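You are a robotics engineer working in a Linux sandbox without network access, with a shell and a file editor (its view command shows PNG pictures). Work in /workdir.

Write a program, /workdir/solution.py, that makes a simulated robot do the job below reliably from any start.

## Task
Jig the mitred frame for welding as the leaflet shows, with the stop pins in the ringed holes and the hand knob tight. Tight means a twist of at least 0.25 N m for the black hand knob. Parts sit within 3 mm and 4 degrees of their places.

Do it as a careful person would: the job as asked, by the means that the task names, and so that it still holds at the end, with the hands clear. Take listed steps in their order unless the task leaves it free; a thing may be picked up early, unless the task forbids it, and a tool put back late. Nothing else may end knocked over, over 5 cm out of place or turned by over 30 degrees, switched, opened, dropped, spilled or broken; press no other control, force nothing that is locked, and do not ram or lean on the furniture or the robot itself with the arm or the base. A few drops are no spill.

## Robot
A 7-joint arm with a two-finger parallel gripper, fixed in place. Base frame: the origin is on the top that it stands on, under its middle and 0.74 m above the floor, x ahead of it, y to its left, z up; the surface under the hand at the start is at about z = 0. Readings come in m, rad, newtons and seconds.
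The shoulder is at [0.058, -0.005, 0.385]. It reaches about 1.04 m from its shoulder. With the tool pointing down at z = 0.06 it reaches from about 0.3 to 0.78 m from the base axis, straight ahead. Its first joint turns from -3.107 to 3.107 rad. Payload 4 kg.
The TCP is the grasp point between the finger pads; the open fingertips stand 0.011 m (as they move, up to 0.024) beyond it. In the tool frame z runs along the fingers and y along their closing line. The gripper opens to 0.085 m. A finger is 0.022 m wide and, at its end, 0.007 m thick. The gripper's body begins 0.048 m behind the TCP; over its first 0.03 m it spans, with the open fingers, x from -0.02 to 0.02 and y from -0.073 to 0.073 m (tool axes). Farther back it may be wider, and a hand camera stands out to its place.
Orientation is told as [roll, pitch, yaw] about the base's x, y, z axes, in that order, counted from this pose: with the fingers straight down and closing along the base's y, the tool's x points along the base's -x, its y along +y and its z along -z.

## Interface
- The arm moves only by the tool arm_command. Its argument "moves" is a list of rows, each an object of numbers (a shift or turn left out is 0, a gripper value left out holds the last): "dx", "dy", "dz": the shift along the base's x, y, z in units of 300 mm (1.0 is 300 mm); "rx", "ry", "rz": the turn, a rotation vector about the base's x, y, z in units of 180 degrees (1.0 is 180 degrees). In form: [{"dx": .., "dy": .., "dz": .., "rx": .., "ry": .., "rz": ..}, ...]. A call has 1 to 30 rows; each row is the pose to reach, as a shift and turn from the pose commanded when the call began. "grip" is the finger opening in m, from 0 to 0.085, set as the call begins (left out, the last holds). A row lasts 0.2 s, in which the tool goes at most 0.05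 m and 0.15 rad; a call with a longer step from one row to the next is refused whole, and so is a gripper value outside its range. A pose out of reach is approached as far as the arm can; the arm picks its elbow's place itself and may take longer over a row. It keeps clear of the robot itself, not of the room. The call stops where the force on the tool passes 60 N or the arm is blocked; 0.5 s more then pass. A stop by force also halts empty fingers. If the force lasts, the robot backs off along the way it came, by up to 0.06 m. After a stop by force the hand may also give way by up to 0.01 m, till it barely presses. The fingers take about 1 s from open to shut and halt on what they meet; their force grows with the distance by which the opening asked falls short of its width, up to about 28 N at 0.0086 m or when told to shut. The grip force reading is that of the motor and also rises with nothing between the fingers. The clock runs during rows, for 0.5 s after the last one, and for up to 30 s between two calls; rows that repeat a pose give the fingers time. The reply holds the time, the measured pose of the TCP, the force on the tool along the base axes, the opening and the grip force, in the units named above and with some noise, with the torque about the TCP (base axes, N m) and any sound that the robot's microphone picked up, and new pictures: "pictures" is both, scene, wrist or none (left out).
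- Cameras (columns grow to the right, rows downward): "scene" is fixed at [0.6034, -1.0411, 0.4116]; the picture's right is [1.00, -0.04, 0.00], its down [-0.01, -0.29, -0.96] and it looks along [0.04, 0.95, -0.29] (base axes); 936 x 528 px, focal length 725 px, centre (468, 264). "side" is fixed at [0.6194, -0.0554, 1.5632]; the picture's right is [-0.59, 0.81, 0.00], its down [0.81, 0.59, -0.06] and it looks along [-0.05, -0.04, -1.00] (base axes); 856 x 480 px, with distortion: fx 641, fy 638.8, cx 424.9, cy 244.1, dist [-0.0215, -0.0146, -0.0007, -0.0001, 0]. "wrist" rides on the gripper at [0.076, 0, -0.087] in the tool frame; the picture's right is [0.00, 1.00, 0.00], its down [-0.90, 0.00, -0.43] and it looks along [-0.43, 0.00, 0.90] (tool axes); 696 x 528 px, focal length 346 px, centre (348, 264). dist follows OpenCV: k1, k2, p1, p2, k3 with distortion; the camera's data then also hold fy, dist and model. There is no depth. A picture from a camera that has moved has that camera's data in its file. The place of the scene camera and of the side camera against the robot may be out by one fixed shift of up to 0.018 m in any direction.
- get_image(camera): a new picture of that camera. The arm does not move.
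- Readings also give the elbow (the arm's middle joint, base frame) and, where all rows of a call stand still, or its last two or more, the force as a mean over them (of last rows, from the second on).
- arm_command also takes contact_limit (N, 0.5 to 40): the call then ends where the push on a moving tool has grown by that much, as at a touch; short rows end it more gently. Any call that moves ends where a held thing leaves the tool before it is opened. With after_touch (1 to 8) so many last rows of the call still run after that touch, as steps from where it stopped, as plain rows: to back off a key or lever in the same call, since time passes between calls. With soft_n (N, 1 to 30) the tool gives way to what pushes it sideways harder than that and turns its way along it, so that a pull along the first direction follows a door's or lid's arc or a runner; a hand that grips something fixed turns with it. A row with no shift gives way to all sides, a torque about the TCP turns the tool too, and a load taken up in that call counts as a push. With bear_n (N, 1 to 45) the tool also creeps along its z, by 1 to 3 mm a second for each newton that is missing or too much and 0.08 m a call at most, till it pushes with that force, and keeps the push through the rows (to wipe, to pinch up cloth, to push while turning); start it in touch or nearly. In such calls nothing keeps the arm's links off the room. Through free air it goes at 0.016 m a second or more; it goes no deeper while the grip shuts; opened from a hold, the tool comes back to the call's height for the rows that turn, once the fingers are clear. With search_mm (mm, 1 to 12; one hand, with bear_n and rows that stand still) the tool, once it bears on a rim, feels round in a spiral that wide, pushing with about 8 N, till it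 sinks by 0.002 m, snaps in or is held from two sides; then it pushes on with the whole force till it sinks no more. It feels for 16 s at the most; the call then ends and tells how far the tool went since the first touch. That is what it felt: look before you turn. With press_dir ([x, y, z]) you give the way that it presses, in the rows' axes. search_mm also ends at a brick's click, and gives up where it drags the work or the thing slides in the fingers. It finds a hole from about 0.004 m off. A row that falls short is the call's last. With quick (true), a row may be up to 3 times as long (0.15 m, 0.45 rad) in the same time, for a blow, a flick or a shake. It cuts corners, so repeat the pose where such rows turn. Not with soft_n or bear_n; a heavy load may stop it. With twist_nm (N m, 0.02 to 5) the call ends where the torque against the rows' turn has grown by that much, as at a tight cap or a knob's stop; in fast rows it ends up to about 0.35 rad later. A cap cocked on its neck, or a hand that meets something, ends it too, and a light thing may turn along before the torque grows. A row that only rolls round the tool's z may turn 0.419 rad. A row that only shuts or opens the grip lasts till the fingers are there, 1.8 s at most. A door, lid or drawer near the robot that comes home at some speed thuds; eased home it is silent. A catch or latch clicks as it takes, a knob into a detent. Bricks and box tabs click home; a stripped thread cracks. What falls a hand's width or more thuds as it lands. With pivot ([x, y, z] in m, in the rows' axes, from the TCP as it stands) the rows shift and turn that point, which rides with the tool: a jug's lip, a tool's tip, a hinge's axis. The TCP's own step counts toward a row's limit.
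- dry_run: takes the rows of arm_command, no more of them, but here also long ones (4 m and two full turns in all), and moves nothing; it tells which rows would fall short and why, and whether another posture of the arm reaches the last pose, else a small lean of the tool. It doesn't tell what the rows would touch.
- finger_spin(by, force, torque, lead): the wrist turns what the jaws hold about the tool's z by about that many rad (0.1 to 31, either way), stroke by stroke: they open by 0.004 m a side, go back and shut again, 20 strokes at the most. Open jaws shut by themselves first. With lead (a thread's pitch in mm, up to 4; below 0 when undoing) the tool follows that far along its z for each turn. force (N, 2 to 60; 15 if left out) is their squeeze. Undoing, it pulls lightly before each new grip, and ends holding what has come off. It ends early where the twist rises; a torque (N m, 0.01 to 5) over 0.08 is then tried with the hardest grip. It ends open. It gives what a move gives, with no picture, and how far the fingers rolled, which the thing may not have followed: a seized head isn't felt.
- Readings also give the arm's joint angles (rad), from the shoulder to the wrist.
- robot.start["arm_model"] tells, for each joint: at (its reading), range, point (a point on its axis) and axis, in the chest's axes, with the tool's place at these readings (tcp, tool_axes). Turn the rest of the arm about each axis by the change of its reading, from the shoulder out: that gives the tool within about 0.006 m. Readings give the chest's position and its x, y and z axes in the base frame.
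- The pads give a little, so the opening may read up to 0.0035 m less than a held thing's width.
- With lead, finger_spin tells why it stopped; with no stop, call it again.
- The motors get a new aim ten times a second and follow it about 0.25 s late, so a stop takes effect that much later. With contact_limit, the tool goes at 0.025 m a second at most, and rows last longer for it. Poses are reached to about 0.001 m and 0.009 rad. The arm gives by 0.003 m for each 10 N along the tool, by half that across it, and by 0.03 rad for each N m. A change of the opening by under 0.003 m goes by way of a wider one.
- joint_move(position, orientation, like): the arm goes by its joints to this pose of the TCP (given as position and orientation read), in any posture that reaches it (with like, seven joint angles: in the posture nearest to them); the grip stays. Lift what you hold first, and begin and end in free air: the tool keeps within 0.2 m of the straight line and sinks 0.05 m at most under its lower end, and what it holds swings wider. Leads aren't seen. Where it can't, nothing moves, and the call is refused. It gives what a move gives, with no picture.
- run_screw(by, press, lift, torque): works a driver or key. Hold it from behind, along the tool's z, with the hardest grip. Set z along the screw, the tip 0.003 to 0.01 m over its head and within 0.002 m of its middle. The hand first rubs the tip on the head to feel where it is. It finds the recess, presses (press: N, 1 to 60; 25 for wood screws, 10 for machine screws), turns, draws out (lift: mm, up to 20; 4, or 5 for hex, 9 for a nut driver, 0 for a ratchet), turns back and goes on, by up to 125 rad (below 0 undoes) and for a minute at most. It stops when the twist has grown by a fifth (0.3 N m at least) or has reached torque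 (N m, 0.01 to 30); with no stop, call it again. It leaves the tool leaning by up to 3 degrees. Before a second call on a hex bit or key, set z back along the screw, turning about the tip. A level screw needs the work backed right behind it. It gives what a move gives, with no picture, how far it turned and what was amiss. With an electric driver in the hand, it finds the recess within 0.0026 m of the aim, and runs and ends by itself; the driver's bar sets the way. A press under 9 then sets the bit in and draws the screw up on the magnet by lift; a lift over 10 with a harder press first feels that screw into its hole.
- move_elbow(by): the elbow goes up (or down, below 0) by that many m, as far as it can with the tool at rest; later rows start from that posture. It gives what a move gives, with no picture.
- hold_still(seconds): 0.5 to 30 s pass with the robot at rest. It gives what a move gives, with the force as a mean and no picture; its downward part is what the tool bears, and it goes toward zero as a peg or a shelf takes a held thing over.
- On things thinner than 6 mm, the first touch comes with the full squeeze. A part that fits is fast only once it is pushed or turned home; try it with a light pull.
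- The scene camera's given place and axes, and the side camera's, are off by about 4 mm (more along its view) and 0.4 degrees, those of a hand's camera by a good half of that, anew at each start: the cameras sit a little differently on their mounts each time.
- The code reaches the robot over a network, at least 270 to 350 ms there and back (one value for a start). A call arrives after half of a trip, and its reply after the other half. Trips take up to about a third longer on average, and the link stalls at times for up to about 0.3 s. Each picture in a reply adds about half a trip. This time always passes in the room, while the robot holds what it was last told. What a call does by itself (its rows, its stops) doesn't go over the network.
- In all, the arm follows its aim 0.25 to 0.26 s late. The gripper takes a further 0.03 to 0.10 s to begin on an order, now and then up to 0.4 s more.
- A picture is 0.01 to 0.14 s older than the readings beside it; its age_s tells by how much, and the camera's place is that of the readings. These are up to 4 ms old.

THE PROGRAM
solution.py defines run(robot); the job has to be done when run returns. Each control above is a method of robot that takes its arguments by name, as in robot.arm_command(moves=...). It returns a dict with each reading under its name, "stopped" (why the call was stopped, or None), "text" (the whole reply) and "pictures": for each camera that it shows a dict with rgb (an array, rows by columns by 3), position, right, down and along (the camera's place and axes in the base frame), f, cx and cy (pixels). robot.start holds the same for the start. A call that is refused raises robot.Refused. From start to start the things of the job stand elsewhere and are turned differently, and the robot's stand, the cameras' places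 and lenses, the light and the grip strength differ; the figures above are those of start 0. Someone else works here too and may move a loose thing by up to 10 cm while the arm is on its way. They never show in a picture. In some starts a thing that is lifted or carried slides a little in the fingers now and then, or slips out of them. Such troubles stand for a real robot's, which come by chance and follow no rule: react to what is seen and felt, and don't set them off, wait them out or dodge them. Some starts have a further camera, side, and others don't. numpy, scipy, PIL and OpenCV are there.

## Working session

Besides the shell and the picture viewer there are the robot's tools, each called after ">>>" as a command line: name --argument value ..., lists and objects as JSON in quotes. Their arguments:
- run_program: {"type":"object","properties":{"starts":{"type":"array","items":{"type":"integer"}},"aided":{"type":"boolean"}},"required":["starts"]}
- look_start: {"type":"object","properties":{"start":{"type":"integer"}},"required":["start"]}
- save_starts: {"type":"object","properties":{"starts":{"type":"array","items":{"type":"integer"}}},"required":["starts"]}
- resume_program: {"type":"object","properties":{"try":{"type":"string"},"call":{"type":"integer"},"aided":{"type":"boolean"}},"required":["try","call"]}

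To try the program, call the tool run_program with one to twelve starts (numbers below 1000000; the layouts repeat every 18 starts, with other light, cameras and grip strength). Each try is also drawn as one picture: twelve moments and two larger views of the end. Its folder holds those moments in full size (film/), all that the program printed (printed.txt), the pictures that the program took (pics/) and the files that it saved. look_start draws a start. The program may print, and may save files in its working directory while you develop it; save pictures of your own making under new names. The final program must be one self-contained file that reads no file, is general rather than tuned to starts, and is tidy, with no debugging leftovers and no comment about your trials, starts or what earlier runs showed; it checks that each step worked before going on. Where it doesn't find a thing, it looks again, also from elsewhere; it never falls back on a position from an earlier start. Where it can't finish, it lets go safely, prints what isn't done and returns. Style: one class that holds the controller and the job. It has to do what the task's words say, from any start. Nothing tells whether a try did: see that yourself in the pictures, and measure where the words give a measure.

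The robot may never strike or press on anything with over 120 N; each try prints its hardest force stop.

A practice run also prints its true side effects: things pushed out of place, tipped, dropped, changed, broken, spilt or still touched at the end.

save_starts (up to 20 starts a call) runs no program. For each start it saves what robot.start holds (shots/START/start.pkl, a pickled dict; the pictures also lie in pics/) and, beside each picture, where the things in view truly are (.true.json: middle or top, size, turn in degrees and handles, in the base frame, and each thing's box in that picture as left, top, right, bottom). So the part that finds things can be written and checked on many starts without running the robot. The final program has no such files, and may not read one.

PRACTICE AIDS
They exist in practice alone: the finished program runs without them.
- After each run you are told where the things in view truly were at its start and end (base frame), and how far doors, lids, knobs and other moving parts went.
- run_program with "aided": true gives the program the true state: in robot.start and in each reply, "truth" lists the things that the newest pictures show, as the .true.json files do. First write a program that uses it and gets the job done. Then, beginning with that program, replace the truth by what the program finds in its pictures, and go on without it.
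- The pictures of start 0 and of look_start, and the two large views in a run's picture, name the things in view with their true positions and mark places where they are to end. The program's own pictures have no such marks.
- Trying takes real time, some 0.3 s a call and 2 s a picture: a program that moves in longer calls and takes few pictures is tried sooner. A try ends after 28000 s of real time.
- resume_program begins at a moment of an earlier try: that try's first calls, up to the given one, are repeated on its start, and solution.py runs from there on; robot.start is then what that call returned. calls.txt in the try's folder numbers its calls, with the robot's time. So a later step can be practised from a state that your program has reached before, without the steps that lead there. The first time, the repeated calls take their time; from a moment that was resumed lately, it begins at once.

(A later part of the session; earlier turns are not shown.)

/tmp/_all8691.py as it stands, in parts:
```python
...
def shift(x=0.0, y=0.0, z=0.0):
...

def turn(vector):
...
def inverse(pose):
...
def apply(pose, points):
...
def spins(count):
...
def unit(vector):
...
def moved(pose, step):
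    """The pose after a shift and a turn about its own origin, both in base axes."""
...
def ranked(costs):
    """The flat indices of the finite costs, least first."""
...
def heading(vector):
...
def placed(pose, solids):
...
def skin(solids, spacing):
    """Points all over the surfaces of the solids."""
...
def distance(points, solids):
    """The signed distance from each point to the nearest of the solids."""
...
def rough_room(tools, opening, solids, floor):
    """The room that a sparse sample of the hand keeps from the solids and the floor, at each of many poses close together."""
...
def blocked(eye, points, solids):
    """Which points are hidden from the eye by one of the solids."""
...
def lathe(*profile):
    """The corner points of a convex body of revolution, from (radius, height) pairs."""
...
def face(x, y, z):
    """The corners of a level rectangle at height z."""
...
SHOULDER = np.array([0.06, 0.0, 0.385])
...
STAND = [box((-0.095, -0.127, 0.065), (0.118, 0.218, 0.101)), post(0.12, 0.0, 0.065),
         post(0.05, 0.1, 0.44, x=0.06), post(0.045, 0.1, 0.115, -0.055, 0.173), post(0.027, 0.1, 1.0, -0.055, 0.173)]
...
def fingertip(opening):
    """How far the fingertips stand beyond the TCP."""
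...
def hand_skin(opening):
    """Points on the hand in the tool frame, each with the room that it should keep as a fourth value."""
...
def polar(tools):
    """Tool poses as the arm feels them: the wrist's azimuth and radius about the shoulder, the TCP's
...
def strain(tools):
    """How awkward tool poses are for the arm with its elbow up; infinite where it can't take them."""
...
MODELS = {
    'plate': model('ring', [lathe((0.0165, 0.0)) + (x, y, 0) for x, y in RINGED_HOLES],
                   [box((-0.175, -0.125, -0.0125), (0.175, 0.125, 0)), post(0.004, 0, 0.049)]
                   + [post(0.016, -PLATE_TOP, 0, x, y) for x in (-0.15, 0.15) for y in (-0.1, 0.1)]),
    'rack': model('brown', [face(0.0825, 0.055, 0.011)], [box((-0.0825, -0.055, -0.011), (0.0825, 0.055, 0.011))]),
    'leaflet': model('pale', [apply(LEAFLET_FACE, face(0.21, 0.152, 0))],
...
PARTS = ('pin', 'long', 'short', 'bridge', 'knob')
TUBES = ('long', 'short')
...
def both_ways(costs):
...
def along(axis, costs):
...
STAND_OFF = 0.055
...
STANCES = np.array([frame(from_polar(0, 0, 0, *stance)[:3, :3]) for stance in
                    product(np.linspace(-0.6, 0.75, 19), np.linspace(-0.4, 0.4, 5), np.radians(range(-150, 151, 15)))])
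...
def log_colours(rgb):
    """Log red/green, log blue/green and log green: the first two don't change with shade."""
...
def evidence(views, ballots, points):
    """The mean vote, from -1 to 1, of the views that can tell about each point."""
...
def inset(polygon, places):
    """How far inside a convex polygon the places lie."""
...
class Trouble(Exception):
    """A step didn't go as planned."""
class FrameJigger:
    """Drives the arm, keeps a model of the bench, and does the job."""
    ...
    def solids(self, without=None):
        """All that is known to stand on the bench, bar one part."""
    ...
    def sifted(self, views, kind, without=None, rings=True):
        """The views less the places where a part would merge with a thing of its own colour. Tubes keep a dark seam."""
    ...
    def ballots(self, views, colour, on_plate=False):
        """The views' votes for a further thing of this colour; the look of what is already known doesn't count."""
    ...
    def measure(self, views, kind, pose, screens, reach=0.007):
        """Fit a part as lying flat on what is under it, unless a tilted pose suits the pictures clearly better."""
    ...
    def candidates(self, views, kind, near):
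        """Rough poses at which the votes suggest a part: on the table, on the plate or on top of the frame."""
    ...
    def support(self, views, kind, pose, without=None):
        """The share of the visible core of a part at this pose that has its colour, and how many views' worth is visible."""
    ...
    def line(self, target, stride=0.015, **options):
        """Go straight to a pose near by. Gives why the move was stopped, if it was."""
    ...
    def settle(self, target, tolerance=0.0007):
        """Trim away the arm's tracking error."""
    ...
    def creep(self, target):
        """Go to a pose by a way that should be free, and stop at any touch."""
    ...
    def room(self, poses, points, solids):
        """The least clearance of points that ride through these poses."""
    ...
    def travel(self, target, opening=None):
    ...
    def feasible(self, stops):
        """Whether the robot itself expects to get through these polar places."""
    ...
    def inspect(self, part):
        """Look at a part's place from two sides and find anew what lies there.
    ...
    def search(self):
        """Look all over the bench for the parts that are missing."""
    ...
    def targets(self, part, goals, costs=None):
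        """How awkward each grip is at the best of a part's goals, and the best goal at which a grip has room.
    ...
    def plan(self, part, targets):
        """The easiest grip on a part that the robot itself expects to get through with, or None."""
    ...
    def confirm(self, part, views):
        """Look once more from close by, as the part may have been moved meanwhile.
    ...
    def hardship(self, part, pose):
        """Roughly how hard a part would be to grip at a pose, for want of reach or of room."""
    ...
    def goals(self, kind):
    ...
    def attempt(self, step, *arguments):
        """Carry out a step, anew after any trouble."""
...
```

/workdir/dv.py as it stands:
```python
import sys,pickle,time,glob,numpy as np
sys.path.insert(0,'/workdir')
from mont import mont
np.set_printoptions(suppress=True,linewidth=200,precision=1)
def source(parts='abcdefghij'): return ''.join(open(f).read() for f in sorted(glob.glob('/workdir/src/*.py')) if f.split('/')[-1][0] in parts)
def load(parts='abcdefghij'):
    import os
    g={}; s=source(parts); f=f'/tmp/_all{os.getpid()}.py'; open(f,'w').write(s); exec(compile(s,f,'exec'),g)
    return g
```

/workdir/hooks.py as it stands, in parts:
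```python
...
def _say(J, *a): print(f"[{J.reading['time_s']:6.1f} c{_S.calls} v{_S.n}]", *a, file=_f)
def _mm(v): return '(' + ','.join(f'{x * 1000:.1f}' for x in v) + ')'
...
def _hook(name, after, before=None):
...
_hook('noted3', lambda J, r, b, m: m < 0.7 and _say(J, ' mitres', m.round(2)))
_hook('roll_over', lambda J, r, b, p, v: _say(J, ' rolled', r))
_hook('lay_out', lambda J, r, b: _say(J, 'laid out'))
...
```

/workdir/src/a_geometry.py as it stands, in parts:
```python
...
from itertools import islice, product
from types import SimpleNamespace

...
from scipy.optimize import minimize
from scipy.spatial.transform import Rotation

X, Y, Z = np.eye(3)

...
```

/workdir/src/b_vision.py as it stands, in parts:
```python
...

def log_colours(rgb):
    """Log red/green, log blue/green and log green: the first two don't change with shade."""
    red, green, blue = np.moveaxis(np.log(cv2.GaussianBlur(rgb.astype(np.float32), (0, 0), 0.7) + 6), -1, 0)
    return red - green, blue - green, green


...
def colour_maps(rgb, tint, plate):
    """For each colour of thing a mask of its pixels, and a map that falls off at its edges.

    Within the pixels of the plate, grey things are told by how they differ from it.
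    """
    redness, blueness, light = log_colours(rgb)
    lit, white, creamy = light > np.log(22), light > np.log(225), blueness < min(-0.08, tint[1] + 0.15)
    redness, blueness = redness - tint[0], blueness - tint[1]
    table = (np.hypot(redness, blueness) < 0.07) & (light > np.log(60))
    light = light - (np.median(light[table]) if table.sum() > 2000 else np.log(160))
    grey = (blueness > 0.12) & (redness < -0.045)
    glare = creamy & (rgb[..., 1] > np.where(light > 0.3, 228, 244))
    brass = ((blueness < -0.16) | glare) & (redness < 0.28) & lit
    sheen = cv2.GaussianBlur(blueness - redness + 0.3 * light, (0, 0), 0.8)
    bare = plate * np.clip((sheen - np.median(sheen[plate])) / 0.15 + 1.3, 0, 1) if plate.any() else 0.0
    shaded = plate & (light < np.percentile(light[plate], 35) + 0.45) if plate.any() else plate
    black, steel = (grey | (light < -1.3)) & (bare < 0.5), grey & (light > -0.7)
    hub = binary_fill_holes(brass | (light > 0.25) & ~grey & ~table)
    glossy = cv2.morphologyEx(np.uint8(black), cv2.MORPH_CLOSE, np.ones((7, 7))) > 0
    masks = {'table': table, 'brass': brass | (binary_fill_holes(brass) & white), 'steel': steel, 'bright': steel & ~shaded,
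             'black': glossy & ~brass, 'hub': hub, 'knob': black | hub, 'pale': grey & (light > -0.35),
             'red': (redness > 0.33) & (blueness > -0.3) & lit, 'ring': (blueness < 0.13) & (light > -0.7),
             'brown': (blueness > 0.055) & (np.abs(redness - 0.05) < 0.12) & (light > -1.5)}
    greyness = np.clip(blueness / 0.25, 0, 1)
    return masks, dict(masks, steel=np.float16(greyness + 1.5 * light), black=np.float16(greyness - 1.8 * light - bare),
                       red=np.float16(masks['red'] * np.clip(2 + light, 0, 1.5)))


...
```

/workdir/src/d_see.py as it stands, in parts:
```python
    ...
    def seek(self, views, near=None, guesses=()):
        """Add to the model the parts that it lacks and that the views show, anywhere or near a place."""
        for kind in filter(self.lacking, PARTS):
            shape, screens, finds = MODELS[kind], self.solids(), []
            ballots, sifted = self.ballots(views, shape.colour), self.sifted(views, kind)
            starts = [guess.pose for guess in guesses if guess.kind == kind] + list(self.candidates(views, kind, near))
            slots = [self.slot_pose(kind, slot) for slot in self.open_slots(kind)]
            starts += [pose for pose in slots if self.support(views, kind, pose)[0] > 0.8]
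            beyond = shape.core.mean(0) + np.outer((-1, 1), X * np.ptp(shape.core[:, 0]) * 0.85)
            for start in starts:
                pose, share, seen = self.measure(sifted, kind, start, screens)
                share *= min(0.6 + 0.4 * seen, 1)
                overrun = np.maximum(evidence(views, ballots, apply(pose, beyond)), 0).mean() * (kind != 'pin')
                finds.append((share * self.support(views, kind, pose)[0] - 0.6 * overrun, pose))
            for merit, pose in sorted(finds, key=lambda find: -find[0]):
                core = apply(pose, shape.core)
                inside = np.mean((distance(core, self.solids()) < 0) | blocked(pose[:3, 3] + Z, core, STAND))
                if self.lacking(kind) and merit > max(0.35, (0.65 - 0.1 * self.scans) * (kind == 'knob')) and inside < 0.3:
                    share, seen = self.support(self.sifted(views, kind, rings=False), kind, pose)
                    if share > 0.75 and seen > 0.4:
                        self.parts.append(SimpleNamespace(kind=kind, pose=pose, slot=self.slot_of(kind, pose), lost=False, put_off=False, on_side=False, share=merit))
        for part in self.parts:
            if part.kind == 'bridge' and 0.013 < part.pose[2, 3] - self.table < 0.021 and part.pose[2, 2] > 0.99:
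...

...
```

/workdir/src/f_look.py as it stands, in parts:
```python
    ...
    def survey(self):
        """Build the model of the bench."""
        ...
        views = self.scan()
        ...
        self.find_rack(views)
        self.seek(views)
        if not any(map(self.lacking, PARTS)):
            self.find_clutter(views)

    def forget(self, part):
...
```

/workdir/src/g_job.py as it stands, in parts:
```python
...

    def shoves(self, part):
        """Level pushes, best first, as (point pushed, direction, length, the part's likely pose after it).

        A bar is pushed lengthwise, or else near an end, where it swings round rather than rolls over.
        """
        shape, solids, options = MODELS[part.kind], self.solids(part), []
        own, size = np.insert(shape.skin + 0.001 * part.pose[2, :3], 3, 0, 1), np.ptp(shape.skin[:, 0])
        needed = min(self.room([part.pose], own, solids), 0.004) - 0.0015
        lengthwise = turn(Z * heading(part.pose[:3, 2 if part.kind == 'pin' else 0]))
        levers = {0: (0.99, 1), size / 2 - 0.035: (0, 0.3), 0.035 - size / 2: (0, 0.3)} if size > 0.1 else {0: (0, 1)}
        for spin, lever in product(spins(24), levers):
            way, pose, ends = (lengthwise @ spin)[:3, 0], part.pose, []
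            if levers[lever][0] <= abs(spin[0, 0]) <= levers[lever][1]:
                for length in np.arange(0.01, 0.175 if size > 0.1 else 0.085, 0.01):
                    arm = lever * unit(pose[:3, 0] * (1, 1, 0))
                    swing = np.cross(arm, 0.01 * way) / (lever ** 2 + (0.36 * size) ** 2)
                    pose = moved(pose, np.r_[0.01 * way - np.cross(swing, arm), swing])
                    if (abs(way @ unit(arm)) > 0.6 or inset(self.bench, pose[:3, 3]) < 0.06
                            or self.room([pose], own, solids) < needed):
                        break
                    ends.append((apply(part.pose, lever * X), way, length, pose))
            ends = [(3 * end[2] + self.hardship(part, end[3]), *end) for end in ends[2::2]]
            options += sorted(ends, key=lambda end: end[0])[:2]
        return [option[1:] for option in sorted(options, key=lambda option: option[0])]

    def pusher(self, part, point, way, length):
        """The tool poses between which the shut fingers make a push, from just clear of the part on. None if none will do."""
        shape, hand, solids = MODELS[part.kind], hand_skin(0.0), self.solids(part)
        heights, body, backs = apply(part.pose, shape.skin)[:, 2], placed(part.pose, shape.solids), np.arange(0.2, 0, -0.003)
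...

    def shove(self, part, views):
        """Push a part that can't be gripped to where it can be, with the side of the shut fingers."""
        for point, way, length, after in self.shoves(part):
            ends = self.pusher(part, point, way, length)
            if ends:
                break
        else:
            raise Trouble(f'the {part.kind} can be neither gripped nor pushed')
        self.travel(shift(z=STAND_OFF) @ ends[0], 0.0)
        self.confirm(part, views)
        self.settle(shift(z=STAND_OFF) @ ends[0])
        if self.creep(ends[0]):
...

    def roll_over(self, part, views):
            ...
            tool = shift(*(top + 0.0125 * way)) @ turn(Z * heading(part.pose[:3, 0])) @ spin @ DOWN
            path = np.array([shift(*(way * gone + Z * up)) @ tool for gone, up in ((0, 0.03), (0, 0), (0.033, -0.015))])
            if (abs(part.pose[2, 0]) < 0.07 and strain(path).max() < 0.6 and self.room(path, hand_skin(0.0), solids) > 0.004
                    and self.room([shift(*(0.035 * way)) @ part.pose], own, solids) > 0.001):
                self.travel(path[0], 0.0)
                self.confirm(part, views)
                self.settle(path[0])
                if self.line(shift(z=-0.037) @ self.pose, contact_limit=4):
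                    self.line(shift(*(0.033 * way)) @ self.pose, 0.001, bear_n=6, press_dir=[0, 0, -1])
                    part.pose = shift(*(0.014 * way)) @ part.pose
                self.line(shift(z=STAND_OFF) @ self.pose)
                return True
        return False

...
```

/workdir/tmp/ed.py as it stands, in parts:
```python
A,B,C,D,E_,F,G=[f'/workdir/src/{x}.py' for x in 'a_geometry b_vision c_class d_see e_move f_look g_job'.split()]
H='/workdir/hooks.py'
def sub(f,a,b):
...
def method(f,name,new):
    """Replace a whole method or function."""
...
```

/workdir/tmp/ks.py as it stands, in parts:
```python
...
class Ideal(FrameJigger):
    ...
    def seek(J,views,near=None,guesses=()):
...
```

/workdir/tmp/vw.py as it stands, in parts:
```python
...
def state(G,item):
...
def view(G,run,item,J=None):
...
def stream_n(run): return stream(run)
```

View /workdir/tmp/o.png

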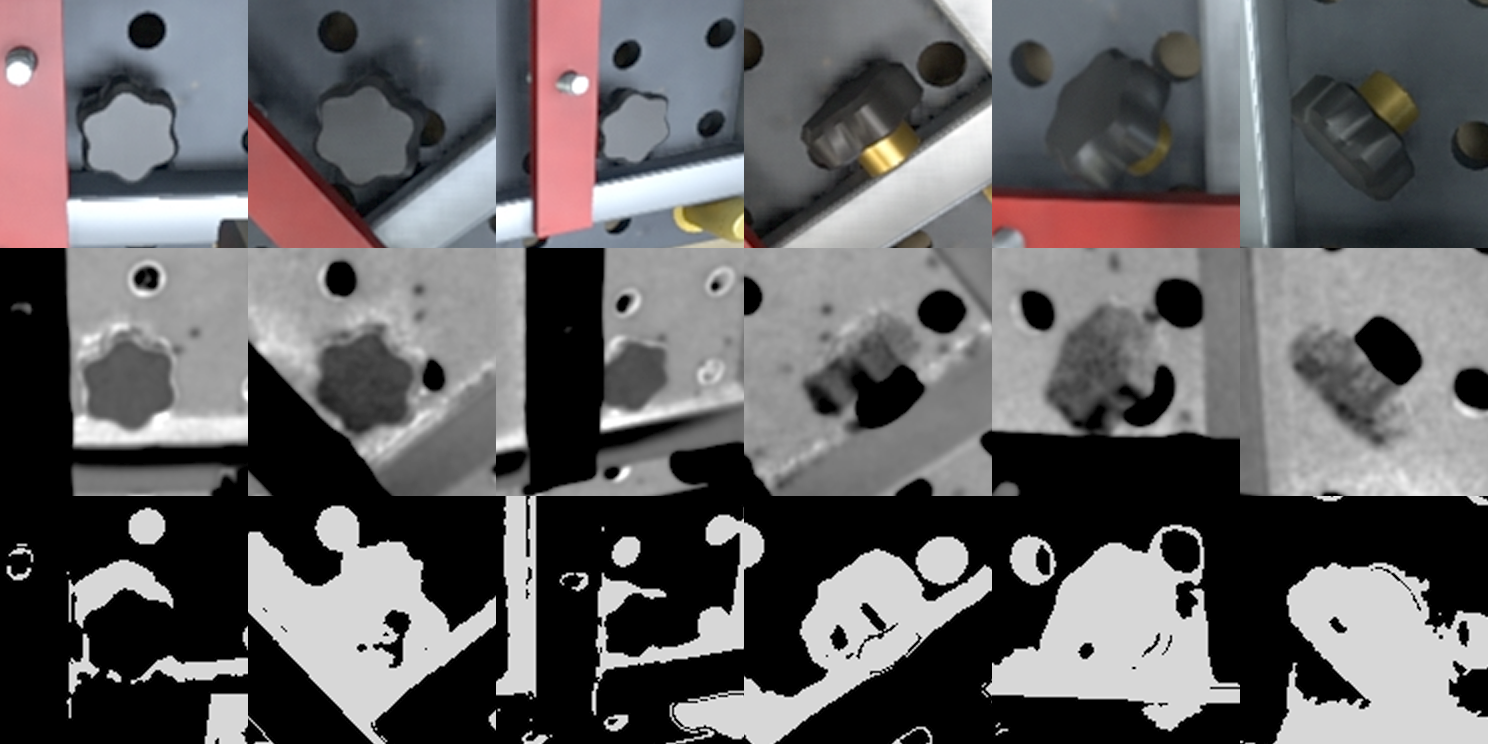

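```bash
cd /workdir/tmp; export OMP_NUM_THREADS=1; cat > e1.py <<'EOF'
from ed import *
sub(B,"""    sheen = cv2.GaussianBlur(blueness - redness + 0.3 * light, (0, 0), 0.8)
    bare = plate * np.clip((sheen - np.median(sheen[plate])) / 0.15 + 1.3, 0, 1) if plate.any() else 0.0
""","""    sheen = cv2.GaussianBlur(blueness - redness + LW * light, (0, 0), 1.0)
    bare = plate * np.clip((sheen - np.median(sheen[plate & grey])) / BW + BO, 0, 1) if (plate & grey).any() else 0.0
""")
sub(B,"black=np.float16(greyness - 1.8 * light - bare),","black=np.float16(np.where(plate, 3 - 2 * bare - 2 * brass, greyness - 1.8 * light)),")
sub(B,"def log_colours(rgb):","import os\nLW, BW, BO = eval(os.environ.get('KP', '0.02, 0.06, 1.05'))\n\n\ndef log_colours(rgb):")
EOF
python3 e1.py; cat > t33.sh <<'EOF'
python3 t9.py 022_start70:148,149 021_start56:19,20 020_start37:135,136 020_start37:145,146 018_start54:104,105 018_start54:124,125 018_start54:134,135 018_start54:137,138 018_start54:199,200 "$@"
EOF
python3 t32.py; cp o.png o2.png; sh t33.sh
```

```text
022_start70 148 knob [-0.065, 0.076, 4.931] plate [array([-0.12, -0.11, -0.07]), array([0.06, 0.13, 0.14]), array([3.72, 4.49, 4.81])]
022_start70 149 knob [-0.06, 0.052, 4.291] plate [array([-0.13, -0.11, -0.06]), array([0.04, 0.13, 0.14]), array([3.56, 4.33, 4.78])]
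022_start70 161 knob [-0.061, 0.073, 4.789] plate [array([-0.12, -0.11, -0.07]), array([0.08, 0.13, 0.15]), array([3.86, 4.68, 4.91])]
021_start56 20 knob [0.032, -0.051, 4.17] plate [array([-0.04, -0.02,  0.04]), array([-0.07,  0.03,  0.04]), array([3.53, 4.31, 4.72])]
020_start37 146 knob [-0.055, 0.015, 3.776] plate [array([-0.12, -0.1 , -0.04]), array([-0.01,  0.09,  0.1 ]), array([3.92, 4.44, 4.73])]
018_start54 135 knob [-0.083, 0.009, 3.718] plate [array([-0.15, -0.13, -0.06]), array([-0.06,  0.07,  0.08]), array([3.44, 4.25, 4.79])]
start70:148,149 true 0 0.056 -> [] 60 7s | t0 q0.51 s0.97 | t55 q0.42 s0.97 | t90 q0.13 s0.95 | t180 q0.41 s0.07
start56:19,20 true 87 0.062 -> [] 30 3s | t90 q0.54 s0.81 | t55 q0.42 s0.90 | t0 q0.46 s0.78 | t180 q0.42 s0.23
start37:135,136 true 55 0.058 -> tilt55 dir-8 err[-1.6  0.6  0.7] m0.71 30 4s | t55 q0.72 s0.99 | t0 q0.57 s0.98 | t90 q0.41 s0.13 | t180 q0.47 s0.07
start37:145,146 true 55 0.058 -> tilt55 dir-6 err[-0.5  0.3  0.7] m0.67 33 4s | t55 q0.68 s0.98 | t0 q0.51 s0.95 | t90 q0.36 s0.25 | t178 q0.58 s0.07
start54:104,105 true 55 0.058 -> tilt55 dir92 err[ 0.1 -0.8 -0.1] m0.79 30 3s | t55 q0.80 s0.99 | t0 q0.56 s0.96 | t90 q0.41 s0.35 | t180 q0.48 s0.07 | t109 q0.48 s0.07
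start54:124,125 true 55 0.058 -> tilt55 dir94 err[-0.3  0.4 -0.1] m0.66 30 3s | t55 q0.72 s0.93 | t0 q0.41 s0.86 | t90 q0.57 s0.54 | t180 q0.39 s0.07
start54:134,135 true 55 0.058 -> tilt55 dir93 err[ 0.1 -0.4 -0.1] m0.74 60 7s | t55 q0.75 s0.99 | t0 q0.52 s1.00 | t76 q0.54 s0.65 | t180 q0.42 s0.07
start54:137,138 true 55 0.058 -> tilt55 dir92 err[-0.2 -1.2 -0.1] m0.77 30 4s | t55 q0.77 s0.99 | t0 q0.59 s0.98 | t90 q0.41 s0.43 | t175 q0.58 s0.07
start54:199,200 true 55 0.058 -> tilt55 dir92 err[ 0.2 -0.2 -0.1] m0.75 60 7s | t55 q0.76 s0.99 | t0 q0.55 s1.00 | t76 q0.61 s0.70 | t180 q0.22 s0.14
```

View /workdir/tmp/o2.png

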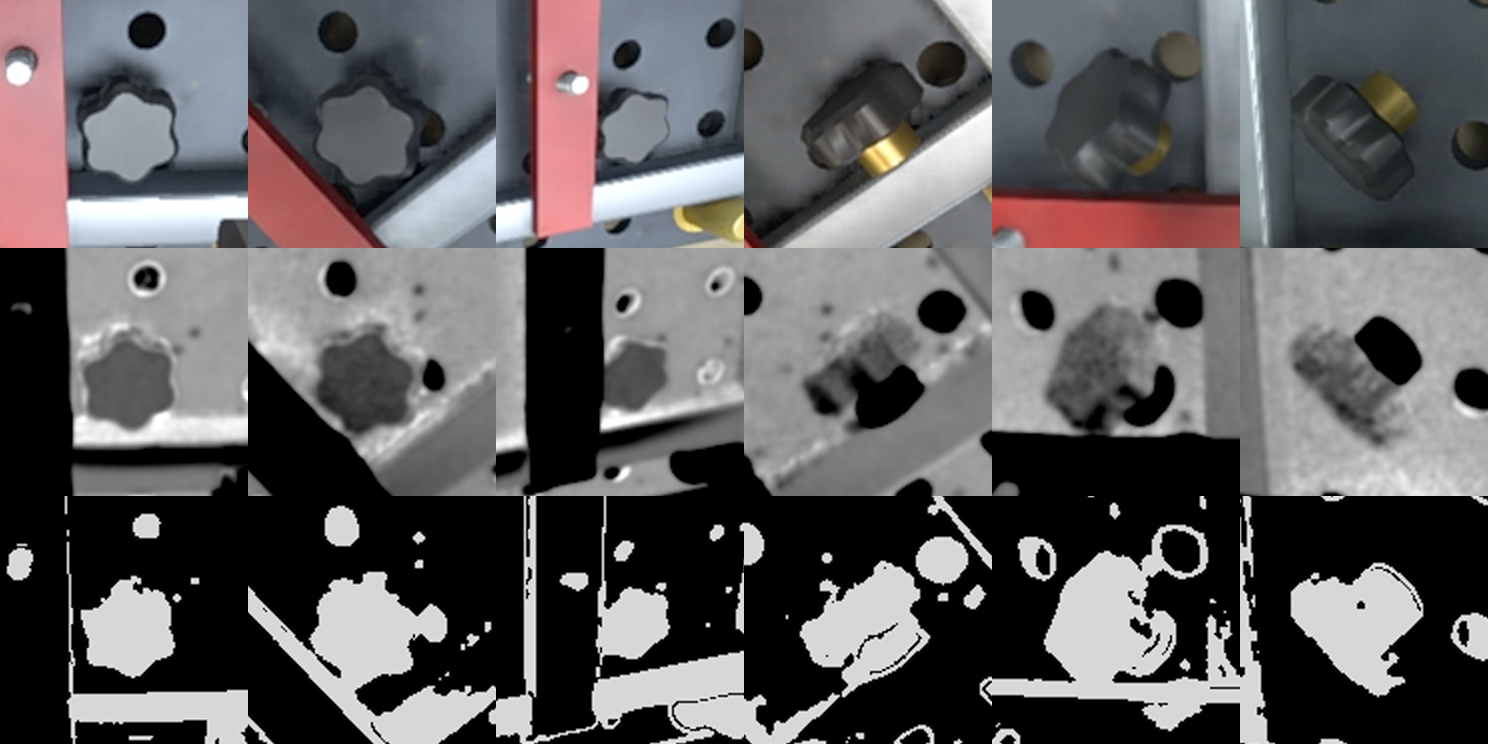

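```bash
cd /workdir/tmp; export OMP_NUM_THREADS=1; cat > t34.py <<'EOF'
# knob candidates with their features: python3 t34.py out.pkl run:views ...
from vw import *
import time
G=dv.load(); globals().update(G)
cv2.setNumThreads(1); OUT=[]
for a in sys.argv[2:]:
    r,ns=a.split(':'); S=stream_n(r)
    ns=list(range(int(ns.split('-')[0]),int(ns.split('-')[1])+1)) if '-' in ns else list(map(int,ns.split(',')))
    J=state(G,S[ns[-1]-1 if ns[0]>1 else 14]); V=[view(G,r,S[i-1],J) for i in ns]; J.parts=[p for p in J.parts if p.kind!='knob']; J.held=None
    J.fixtures.pop('clutter',None) if ns[0]==1 else 0
    t=[t for i in ns for t in S[i-1][5] if 'knob' in t['name']]; t=t[-1] if t else dict(centre=[9,9,9],tilt=0)
    t0=time.time(); ballots,sifted=J.ballots(V,'black'),J.sifted(V,'knob'); L=[]
    for st in J.candidates(V,'knob',np.array(t['centre'][:2])+0.03 if len(V)<5 else None):
        s0=J.support(V,'knob',st)[0]
        P,q,seen=J.measure(sifted,'knob',st,J.solids()); s,sv=J.support(V,'knob',P)
        core=apply(P,MODELS['knob'].core)
        ring=evidence(V,ballots,P[:3,3]+lathe((0.033,0.0)))
        inside=np.mean((distance(core,J.solids())<0)|blocked(P[:3,3]+Z,core,STAND))
        tilt=np.degrees(np.arccos(P[2,2].clip(-1,1))); d=np.linalg.norm(P[:3,3]-t['centre'])
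        L.append(dict(q=q,seen=seen,s=s,s0=s0,sv=sv,ring=ring.mean(),ringp=np.maximum(ring,0).mean(),inside=inside,tilt=tilt,d=d,P=P,good=d<0.006 and abs(tilt-t['tilt'])<20,n=len(V)))
    OUT.append((a,t,L)); pickle.dump(OUT,open(sys.argv[1],'wb'))
    m=lambda c:c['q']*min(0.6+0.4*c['seen'],1)*c['s']
    f=lambda cs:(lambda c:f"m{m(c):.2f} t{c['tilt']:.0f} q{c['q']:.2f} seen{c['seen']:.1f} s{c['s']:.2f}/{c['s0']:.2f} ring{c['ring']:.2f}/{c['ringp']:.2f} d{c['d']*1000:.0f}")(max(cs,key=m)) if cs else '-'
    L=[c for c in L if c['inside']<0.3 and c['s']>0.75]
    print(a[4:],f"{time.time()-t0:.0f}s GOOD",f([c for c in L if c['good']]),'| NEAR',f([c for c in L if not c['good'] and c['d']<0.03])[:10],'| FAR',f([c for c in L if c['d']>=0.03]),flush=True)
EOF
timeout 575 python3 t34.py k1.pkl 022_start60:1-14 022_start70:1-14 022_start70:150-157 022_start70:158-167 021_start56:21-28 020_start37:137-144 020_start37:1-14 019_start81:1-14 018_start54:1-14 017_start42:1-14 022_start70:148,149 021_start56:19,20 020_start37:148,149 020_start37:150,151 022_start60:98-105
```

```text
start60:1-14 51s GOOD - | NEAR - | FAR m0.12 t0 q0.16 seen5.2 s0.75/0.78 ring-0.22/0.00 d160
start70:1-14 39s GOOD m0.88 t0 q0.89 seen6.3 s0.98/0.98 ring-0.81/0.00 d1 | NEAR - | FAR -
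start70:150-157 30s GOOD m0.54 t0 q0.56 seen2.1 s0.96/0.97 ring0.00/0.00 d4 | NEAR - | FAR -
start70:158-167 34s GOOD m0.62 t0 q0.65 seen2.8 s0.95/0.95 ring0.00/0.00 d2 | NEAR - | FAR -
start56:21-28 28s GOOD m0.53 t90 q0.59 seen2.0 s0.90/0.62 ring0.00/0.00 d2 | NEAR - | FAR -
start37:137-144 28s GOOD - | NEAR m0.42 t0 q | FAR -
start37:1-14 32s GOOD m0.88 t0 q0.89 seen5.5 s0.99/0.96 ring-0.78/0.06 d1 | NEAR - | FAR -
start81:1-14 33s GOOD m0.93 t0 q0.95 seen4.9 s0.99/0.97 ring-0.74/0.00 d1 | NEAR m0.65 t55  | FAR -
start54:1-14 32s GOOD m0.92 t0 q0.92 seen5.2 s0.99/0.98 ring-0.75/0.00 d1 | NEAR - | FAR -
start42:1-14 33s GOOD - | NEAR - | FAR -
start70:148,149 6s GOOD m0.50 t0 q0.51 seen1.2 s0.97/0.97 ring0.00/0.00 d2 | NEAR m0.35 t55  | FAR m0.33 t55 q0.42 seen0.5 s0.97/0.96 ring-0.03/0.00 d200
start56:19,20 4s GOOD m0.44 t90 q0.54 seen1.0 s0.81/0.30 ring0.00/0.00 d5 | NEAR m0.38 t55  | FAR -
start37:148,149 4s GOOD m0.82 t0 q0.83 seen2.0 s0.99/0.96 ring-1.00/0.00 d1 | NEAR m0.76 t33  | FAR m0.72 t180 q1.00 seen0.3 s0.99/0.43 ring-0.34/0.00 d100
start37:150,151 4s GOOD m0.88 t3 q0.88 seen2.0 s1.00/0.16 ring-0.94/0.00 d2 | NEAR m0.62 t22  | FAR m0.37 t180 q0.41 seen0.9 s0.96/0.36 ring-0.34/0.00 d100
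start60:98-105 27s GOOD m0.83 t0 q0.84 seen2.6 s0.99/0.97 ring-0.66/0.03 d1 | NEAR m0.67 t55  | FAR m0.25 t0 q0.29 seen1.0 s0.87/0.67 ring-0.09/0.00 d244
```

```bash
cd /workdir/tmp; export OMP_NUM_THREADS=1; grep -h "inspect" ../runs/01[3-9]*/dev.txt ../runs/02*/dev.txt | grep -v knob | grep "q0.[345]" | cut -c1-150; cat > e1.py <<'EOF'
from ed import *
sub(B,"import os\nLW, BW, BO = eval(os.environ.get('KP', '0.02, 0.06, 1.05'))\n\n\n","")
sub(B,"""    sheen = cv2.GaussianBlur(blueness - redness + LW * light, (0, 0), 1.0)
    bare = plate * np.clip((sheen - np.median(sheen[plate & grey])) / BW + BO, 0, 1) if (plate & grey).any() else 0.0
""","""    hue = cv2.GaussianBlur(blueness - redness + 0.02 * light, (0, 0), 1.0)
    bare = plate * np.clip((hue - np.median(hue[plate & grey])) / 0.06 + 1.05, 0, 1) if (plate & grey).any() else 0.0
""")
sub(D,"share *= min(0.6 + 0.4 * seen, 1)","share *= min(seen, 1)")
sub(D,"merit > max(0.35, (0.65 - 0.1 * self.scans) * (kind == 'knob'))","merit > (0.4 if kind == 'knob' else 0.35)")
sub(F,"""        self.seek(views)
        if not any(map(self.lacking, PARTS)):""","""        self.seek(views)
        if any(map(self.lacking, PARTS)):
            self.search()
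        if not any(map(self.lacking, PARTS)):""")
method(G,'shoves','''
    def shoves(self, part):
        """Level pushes, best first, each with the part's likely pose after it.

        A bar is pushed near an end, where it swings round rather than rolls over, or else lengthwise.
        A tube would veer off when pushed on its mitre, and is drawn along by its top instead.
        """
        shape, solids, options = MODELS[part.kind], self.solids(part), []
        own, size = np.insert(shape.skin + 0.001 * part.pose[2, :3], 3, 0, 1), np.ptp(shape.skin[:, 0])
        needed = min(self.room([part.pose], own, solids), 0.004) - 0.0015
        lengthwise = turn(Z * heading(part.pose[:3, 2 if part.kind == 'pin' else 0]))
        levers = {0: (0.99 if part.kind == 'bridge' else 0, 1), **both_ways({size / 2 - 0.035: (0, 0.3)} if size > 0.1 else {})}
        for spin, lever in product(spins(24), levers):
            way, pose, pushes = (lengthwise @ spin)[:3, 0], part.pose, []
            if levers[lever][0] <= abs(spin[0, 0]) <= levers[lever][1]:
                for length in np.arange(0.01, 0.175 if size > 0.1 else 0.085, 0.01):
                    arm = lever * unit(pose[:3, 0] * (1, 1, 0))
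                    swing = np.cross(arm, 0.01 * way) / (lever ** 2 + (0.36 * size) ** 2)
                    pose = moved(pose, np.r_[0.01 * way - np.cross(swing, arm), swing])
                    if (abs(way @ unit(arm)) > 0.6 or inset(self.bench, pose[:3, 3]) < 0.06
                            or self.room([pose], own, solids) < needed):
                        break
                    pushes.append(SimpleNamespace(point=apply(part.pose, lever * X), way=way, length=length, after=pose,
                                                  on_top=part.kind in TUBES and not lever))
            pushes = [(3 * push.length + self.hardship(part, push.after), push) for push in pushes[2::2]]
            options += sorted(pushes, key=itemgetter(0))[:2]
        return [push for _, push in sorted(options, key=itemgetter(0))]
''')
method(G,'pusher','''
    def pusher(self, part, push):
        """The tool pose from which the shut fingers make a push: on the part or just clear of it. None if none will do."""
        shape, hand, solids, way = MODELS[part.kind], hand_skin(0.0), self.solids(part), push.way
        heights, body, backs = apply(part.pose, shape.skin)[:, 2], placed(part.pose, shape.solids), np.arange(0.2, 0, -0.003)
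        behind = 0.004 if push.on_top else backs[np.argmax(distance(push.point - np.outer(backs, way), body) < 0.012)]
        tools = turn(Z * heading(push.point - SHOULDER)) @ STANCES
        tips = face(0.011, 0.007, fingertip(0)) @ tools[:, :3, :3].transpose(0, 2, 1)
        tools[:, :2, 3] = (push.point - behind * way - np.sum(softmax(-1000 * tips[..., 2:], 1) * tips, 1))[:, :2]
        tools[:, 2, 3] = (heights.max() if push.on_top else heights.min() + 0.006) - tips[..., 2].min(1)
        askew = 1 - np.abs(unit(tools[:, :2, :2].transpose(0, 2, 1)) @ way[:2]).max(1)
        tools = tools[ranked(strain(tools) + strain(shift(*(push.length * way)) @ tools) + 2 * askew)]
        for gone in (0, push.length / 2, push.length - 0.01):
            tools = tools[rough_room(shift(*(gone * way)) @ tools, 0.0, solids, self.table) > 0.001] if len(tools) else tools
        for tool in tools[:60]:
            if not push.on_top:
                low = apply(tool, hand[:, :3])
                low = low[low[:, 2] < heights.max() + 0.005] - (backs[:, None, None] - 0.01) * way
                tool = shift(*(way * (0.01 - backs[np.argmax(distance(low, body).min(1) < 0.005) - 1]))) @ tool
            path = np.array([shift(z=z) @ tool for z in (STAND_OFF, 0.035, 0.017)]
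                            + [shift(*(way * gone)) @ tool for gone in np.linspace(0, push.length + 0.006, 12)])
            if (np.isfinite(strain(path)).all() and self.room(path, hand, solids) > 0.001
                    and self.feasible(polar(path[[0, 3, -1]]))):
                return tool
        return None

    def stroke(self, part, views, tool, step, on_top):
        """Bring the shut fingers down to a tool pose, on a part or beside it, and draw them along. Gives whether they did."""
        above = shift(z=STAND_OFF) @ tool
        self.travel(above, 0.0)
        self.confirm(part, views)
        self.settle(above)
        down = self.line(shift(z=-0.007) @ tool, contact_limit=4) if on_top else self.creep(tool)
        if down and on_top:
            self.line(shift(*step) @ self.pose, 0.001, bear_n=6, press_dir=[0, 0, -1])
        elif down:
            self.line(shift(*(step + 0.006 * unit(step))) @ self.pose, contact_limit=14)
            self.line(shift(*(-0.006 * unit(step))) @ self.pose)
        self.line(shift(z=STAND_OFF) @ self.pose)
        return down
''')
method(G,'shove','''
    def shove(self, part, views):
        """Push a part that can't be gripped to where it can be."""
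        for push in self.shoves(part):
            tool = self.pusher(part, push)
            if tool is not None:
                if self.stroke(part, views, tool, push.length * push.way, push.on_top):
                    part.pose = push.after
                return
        raise Trouble(f'the {part.kind} can be neither gripped nor pushed')
''')
sub(G,"""                self.travel(path[0], 0.0)
                self.confirm(part, views)
                self.settle(path[0])
                if self.line(shift(z=-0.037) @ self.pose, contact_limit=4):
                    self.line(shift(*(0.033 * way)) @ self.pose, 0.001, bear_n=6, press_dir=[0, 0, -1])
                    part.pose = shift(*(0.014 * way)) @ part.pose
                self.line(shift(z=STAND_OFF) @ self.pose)
""","""                if self.stroke(part, views, tool, 0.033 * way, True):
                    part.pose = shift(*(0.014 * way)) @ part.pose
""")
sub(G,"for gone, up in ((0, 0.03), (0, 0), (0.033, -0.015))])","for gone, up in ((0, STAND_OFF), (0, 0), (0.033, -0.015))])")
sub(A,"from types import","from operator import itemgetter\nfrom types import")
sub(A,"import Rotation\n","import Rotation\nfrom scipy.special import softmax\n")
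EOF
python3 e1.py; cat ks.py | head -80
```

```text
[ 239.0 c106 v32] inspect long (701.9,-231.9,12.0) moved(68.3,-56.8,0.0) q0.56 err(-4.0,-1.9,-1.0) tilt 0/90 dyaw -0.0 known 12
[ 210.9 c94 v25] inspect short (450.0,-251.3,12.8) moved(7.2,11.3,-0.0) q0.51 err(0.2,0.1,-0.2) tilt 0/90 dyaw 0.4 known 12
[ 193.2 c83 v22] inspect long (460.8,-246.0,12.6) moved(-3.9,-14.6,-0.0) q0.49 err(3.8,1.3,-0.4) tilt 0/90 dyaw -0.1 known 12
[ 259.9 c111 v28] inspect long (448.9,-266.5,12.6) moved(9.4,5.5,0.0) q0.47 err(5.3,-0.4,-0.4) tilt 0/90 dyaw -0.1 known 12
[ 920.7 c510 v81] inspect short (432.1,-243.4,12.4) moved(0.7,0.1,0.0) q0.53 err(-0.1,0.8,-0.6) tilt 0/0 dyaw -0.0 known 12
[ 655.0 c337 v64] inspect long (497.6,54.6,55.0) moved(-8.2,0.1,1.6) q0.48 err(-33.6,2.7,-4.0) tilt 15/78 dyaw -0.7 known 12
[ 689.2 c354 v70] inspect long (497.1,54.2,55.0) moved(-0.1,1.7,-0.9) q0.50 err(-25.4,3.4,-4.7) tilt 15/78 dyaw -0.5 known 12
[ 578.3 c297 v48] inspect long (592.3,-51.4,149.1) moved(24.6,41.1,-136.3) q0.36 err(-36.2,3.9,-19.2) tilt 0/10 dyaw 1.9 known 12
[ 946.5 c513 v89] inspect bridge (371.8,29.7,131.5) moved(3.2,22.7,-24.3) q0.45 err(3.0,-27.6,25.1) tilt 58/90 dyaw -0.4 known 12
[ 989.6 c554 v89] inspect short (409.4,-240.5,41.7) moved(27.7,-17.2,-29.6) q0.57 SIDE err(-0.4,0.5,-0.8) tilt 0/90 dyaw 0.2 known 12
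"""kinematic simulator: python3 ks.py [-v] [-e N] layout..."""
import sys,os
os.environ['OMP_NUM_THREADS']=os.environ['OPENBLAS_NUM_THREADS']='1'
from p1 import *
import copy
cv2.setNumThreads(1)
VERB='-v' in sys.argv
class World:
    start=START
    class Refused(Exception): pass
    def __init__(s,J0,seed,events):
        s.rng=np.random.default_rng(seed); s.parts=[mk(p.kind,p.pose.copy()) for p in J0.parts]; s.fix=dict(J0.fixtures); s.plate=J0.plate; s.bench=J0.bench
        s.pose=from_polar(0,0.35,0.3,0,0,0); s.width=0.0; s.t=0; s.held=None; s.hold=None; s.log=[]; s.calls=0; s.events=events; s.picks=0; s.sincepick=0
        s.slips=set(s.rng.choice(12,events,replace=False)) if events else set(); s.moves=set(s.rng.choice(np.arange(12),events,replace=False)) if events else set()
    def say(s,*a):
        s.log.append(' '.join(map(str,a)))
        if VERB: print(f'[{s.t:.0f}]',*a)
    def reply(s,stopped=None,**k):
        return dict(time_s=s.t,position=s.pose[:3,3].tolist(),orientation=Rotation.from_matrix((s.pose@DOWN)[:3,:3]).as_euler('xyz').tolist(),width=s.width,stopped=stopped,finger_force=0,**{'joint angles':[0]*7},**k)
    def solids(s,wo=None): return sum(s.fix.values(),[])+[x for p in s.parts if p is not wo and p is not s.held for x in placed(p.pose,MODELS[p.kind].solids)]
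    def gap(s,pose):
        h=hand_skin(round(s.width,3)).copy(); h[:,3]=0; h[:,:3]=apply(pose,h[:,:3]); g=clearance(h,s.solids(),0)
        if s.held:
            p=apply(pose@s.hold,MODELS[s.held.kind].skin); q=apply(inverse(s.plate),p)
            if s.held.kind=='pin': p=p[np.linalg.norm(q[:,None,:2]-RINGED_HOLES,axis=-1).min(1)>0.009]
            sol=s.solids()
            if s.held.kind=='short' and abs(abs(apply(inverse(s.plate),(pose@s.hold)[:3,3])[0])-0.1247)<0.003: sol=sum(s.fix.values(),[])
            if s.held.kind in('bridge','knob'):
                sol=[x for x in sol if x is not s.fix['plate'][1]]
                if s.held.kind=='knob' and np.hypot(*apply(inverse(s.plate),(pose@s.hold)[:3,3])[:2])<0.003: g=min(g,q[:,2].min()-0.044)
            g=min(g,clearance(np.c_[p,np.zeros(len(p))],sol,0)+0.001)
        return g
    def free_place(s,part,near,reach,rest):
        sk=MODELS[part.kind].skin
        for i in range(400):
            r=reach(i); a=s.rng.uniform(0,6.283)
            for z in (0,)+((0.042,) if reach(0)==0 else ()):
                pose=shift(near[0]+r*np.cos(a),near[1]+r*np.sin(a),z)@rest()
                on=np.all(np.abs(apply(inverse(s.plate),pose[:3,3])[:2])<(0.17,0.12))
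                if (z>0)==on and inset(s.bench,pose[:3,3])>0.06 and clearance(np.c_[apply(pose,sk)+(0,0,0.005),np.zeros(len(sk))],s.solids(part),-1)>0.003: return pose
    def slip(s):
        p,s.held=s.held,None; at=s.pose@s.hold; s.width=0.0; k=p.kind
        rest=(lambda:turn(Z*s.rng.uniform(0,6.283))@HANDLING[k].rests[1]) if k=='pin' else (lambda:turn(Z*(heading(at[:3,0])+s.rng.normal()*0.3))@HANDLING[k].rests[0])
        p.pose=s.free_place(p,at[:2,3],lambda i:i*0.001,rest); s.say('SLIP',k,(apply(inverse(s.plate),p.pose[:3,3])*1000).round())
    def meddle(s):
        L=[p for p in s.parts if p.pose[2,3]<0.035 and p is not s.held]
        if not L: return
        p=L[s.rng.integers(len(L))]; r0=shift(z=p.pose[2,3] if p.kind!='bridge' else 0.005)@frame(p.pose[:3,:3])
        q=s.free_place(p,p.pose[:2,3],lambda i:s.rng.uniform(0.04,0.1),lambda:r0)
        if q is not None and 0.22<np.hypot(*q[:2,3])<0.95: p.pose=q; s.say('MOVED',p.kind,(q[:3,3]*1000).round())
    def dry_run(s,moves): return {}
    def arm_command(s,moves,grip=None,contact_limit=None,pictures=None,bear_n=None,press_dir=None,search_mm=None):
        s.calls+=1; s.t+=0.9; p0=s.pose.copy(); assert 1<=len(moves)<=30
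        steps=np.array([[m.get(k,0) for k in('dx','dy','dz','rx','ry','rz')] for m in moves])*np.repeat((0.3,np.pi),3)
        poses=[moved(p0,x) for x in steps]
        for a,b in zip([p0]+poses,poses):
            d=difference(a,b)
            if np.linalg.norm(d[:3])>0.05 or np.linalg.norm(d[3:])>0.15: s.say('REFUSED',d); raise s.Refused('long row')
        if grip is not None:
            if s.held and grip>s.width:
                p,s.held=s.held,None; p.pose=levelled(p.kind,s.pose@s.hold); p.pose[2,3]+=0.0012
            s.width=grip
            if grip==0 and len(moves)==1:
                c=s.pose@shift(z=0.015); p=min(s.parts,key=lambda p:distance(c[:3,3],placed(p.pose,MODELS[p.kind].solids)))
                sk=apply(inverse(s.pose)@p.pose,MODELS[p.kind].skin); sk=sk[(abs(sk[:,0])<0.012)&(sk[:,2]<0.025)]
                if len(sk): s.held,s.hold,s.width=p,inverse(s.pose)@p.pose,min(np.ptp(sk[:,1]),0.041 if p.kind=='knob' else 1); s.sincepick=0; s.picks+=1; s.width=s.J.width if abs(s.J.width-s.width)<0.011 else s.width
        if contact_limit==14:
            s.pose=poses[-1]; s.shoved=True; return s.reply()
        if getattr(s,'shoved',0) and len(moves)<3: s.pose=poses[-1]; return s.reply()
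        if bear_n:
            if not search_mm:
                c=s.pose@shift(z=0.024); p=min(s.parts,key=lambda p:distance(c[:3,3],placed(p.pose,MODELS[p.kind].solids))); p.pose=shift(*steps[-1][:3])@p.pose; s.pose=poses[-1]
            return s.reply()
        for i,b in enumerate(poses):
            s.t+=0.2
            if contact_limit:
                a=s.pose; d=difference(a,b); n=int(np.linalg.norm(d[:3])/0.001)+1; s.t+=n*0.04; g0=min(s.gap(a),0)
                for j in range(1,n+1):
                    s.pose=moved(a,d*j/n)
                    if s.gap(s.pose)<g0-0.0004: return s.reply('touch')
```

```bash
cd /workdir; cat > x_drag.py <<'EOF'
def _job(J):
    J.attempt(J.survey); J.attempt(J.lay_out)
    ok = lambda p: J.plan(p, J.targets(p, J.goals(p.kind))) is not None
    for p in [p for p in J.parts if p.kind in TUBES and not ok(p)]:
        for i in range(4):
            p, views = J.inspect(p)
            if p is None or ok(p): break
            J.attempt(J.make_room, p, views)
FrameJigger.do_job = _job
EOF
cat >> hooks.py <<'EOF'
EOF
python3 - <<'EOF'
s=open('/workdir/hooks.py').read()
s=s.replace("_hook('roll_over'","_hook('stroke', lambda J, r, b, p, v, t, step, top: _say(J, ' stroke', 'TOP' if top else 'side', r, _mm(step), 'lean', polar(t)[3:] * 57.3, 'at', _mm(apply(inverse(p.pose), t[:3, 3]))))\n_hook('roll_over'")
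open('/workdir/hooks.py','w').write(s)
EOF
python3 build.py x_drag.py
```

```text
1780 lines
```

>>> run_program --starts '[78,83]' --aided true

```text
start 78: the program ran to its end; ended at 178 s after 70 calls; force stops 0; side effects: none; picture: runs/023_start78/film.png
truly, at the start (base frame, m): stop pin middle [0.344, 0.324, 0.03], turned -120.0 degrees; stop pin middle [0.377, 0.366, 0.03], turned 69.0 degrees; stop pin middle [0.057, 0.366, 0.03], turned -174.0 degrees; stop pin middle [0.209, 0.228, 0.03], turned -6.0 degrees; stop pin middle [0.105, 0.402, 0.013], turned 47.0 degrees; stop pin middle [0.151, 0.484, 0.03], turned -19.0 degrees; long mitred tube middle [0.669, -0.15, 0.013], turned 48.0 degrees; long mitred tube middle [0.687, -0.289, 0.013], turned 40.0 degrees; short mitred tube middle [0.543, -0.038, 0.013], turned 44.0 degrees; short mitred tube middle [0.558, -0.144, 0.013], turned 52.0 degrees; red clamp bridge middle [0.085, 0.269, 0.017], turned -45.0 degrees; black hand knob middle [0.303, -0.045, 0.014], turned 72.0 degrees
truly, at the end (base frame, m): stop pin middle [0.344, 0.324, 0.03], turned -120.0 degrees; stop pin middle [0.377, 0.366, 0.03], turned 69.0 degrees; stop pin middle [0.057, 0.366, 0.03], turned -174.0 degrees; stop pin middle [0.209, 0.228, 0.03], turned -6.0 degrees; stop pin middle [0.105, 0.402, 0.013], turned 47.0 degrees; stop pin middle [0.151, 0.484, 0.03], turned -19.0 degrees; long mitred tube middle [0.669, -0.15, 0.013], turned 48.0 degrees; long mitred tube middle [0.687, -0.289, 0.013], turned 40.0 degrees; short mitred tube middle [0.57, -0.047, 0.013], turned 40.0 degrees; short mitred tube middle [0.558, -0.144, 0.013], turned 52.0 degrees; red clamp bridge middle [0.085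, 0.269, 0.017], turned -45.0 degrees; black hand knob middle [0.303, -0.045, 0.014], turned 72.0 degrees; fixture leaflet middle [0.613, 0.221, 0.133], turned -45.0 degrees
Not fitted: 6 pin, 2 long, 2 short, 1 bridge, 1 knob.

start 83: the program ran to its end; ended at 164 s after 65 calls; force stops 0; side effects: none; picture: runs/023_start83/film.png
truly, at the start (base frame, m): stop pin middle [0.358, -0.133, 0.03], turned 18.0 degrees; stop pin middle [0.385, 0.399, 0.03], turned 5.0 degrees; stop pin middle [0.525, 0.172, 0.03], turned -47.0 degrees; stop pin middle [0.377, 0.265, 0.03], turned -71.0 degrees; stop pin middle [0.274, 0.382, 0.03], turned 99.0 degrees; stop pin middle [0.275, 0.127, 0.012], turned 141.0 degrees; long mitred tube middle [0.746, -0.248, 0.013], turned 41.0 degrees; long mitred tube middle [0.877, -0.285, 0.013], turned 70.0 degrees; short mitred tube middle [0.563, -0.188, 0.013], turned -147.0 degrees; short mitred tube middle [0.633, -0.222, 0.013], turned 55.0 degrees; red clamp bridge middle [0.155, 0.198, 0.017], turned -45.0 degrees; black hand knob middle [0.155, 0.304, 0.014], turned 108.0 degrees; fixture leaflet middle [0.651, 0.252, 0.133], turned -45.0 degrees
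truly, at the end (base frame, m): stop pin middle [0.358, -0.133, 0.03], turned 18.0 degrees; stop pin middle [0.385, 0.399, 0.03], turned 5.0 degrees; stop pin middle [0.525, 0.172, 0.03], turned -47.0 degrees; stop pin middle [0.377, 0.265, 0.03], turned -71.0 degrees; stop pin middle [0.274, 0.382, 0.03], turned 99.0 degrees; stop pin middle [0.275, 0.127, 0.012], turned 141.0 degrees; long mitred tube middle [0.746, -0.248, 0.013], turned 41.0 degrees; long mitred tube middle [0.82, -0.251, 0.013], turned 40.0 degrees; short mitred tube middle [0.563, -0.188, 0.013], turned -147.0 degrees; short mitred tube middle [0.633, -0.222, 0.013], turned 55.0 degrees; red clamp bridge middle [0.155, 0.198, 0.017], turned -45.0 degrees; black hand knob middle [0.155, 0.304, 0.014], turned 108.0 degrees
Not fitted: 6 pin, 2 long, 2 short, 1 bridge, 1 knob.
```

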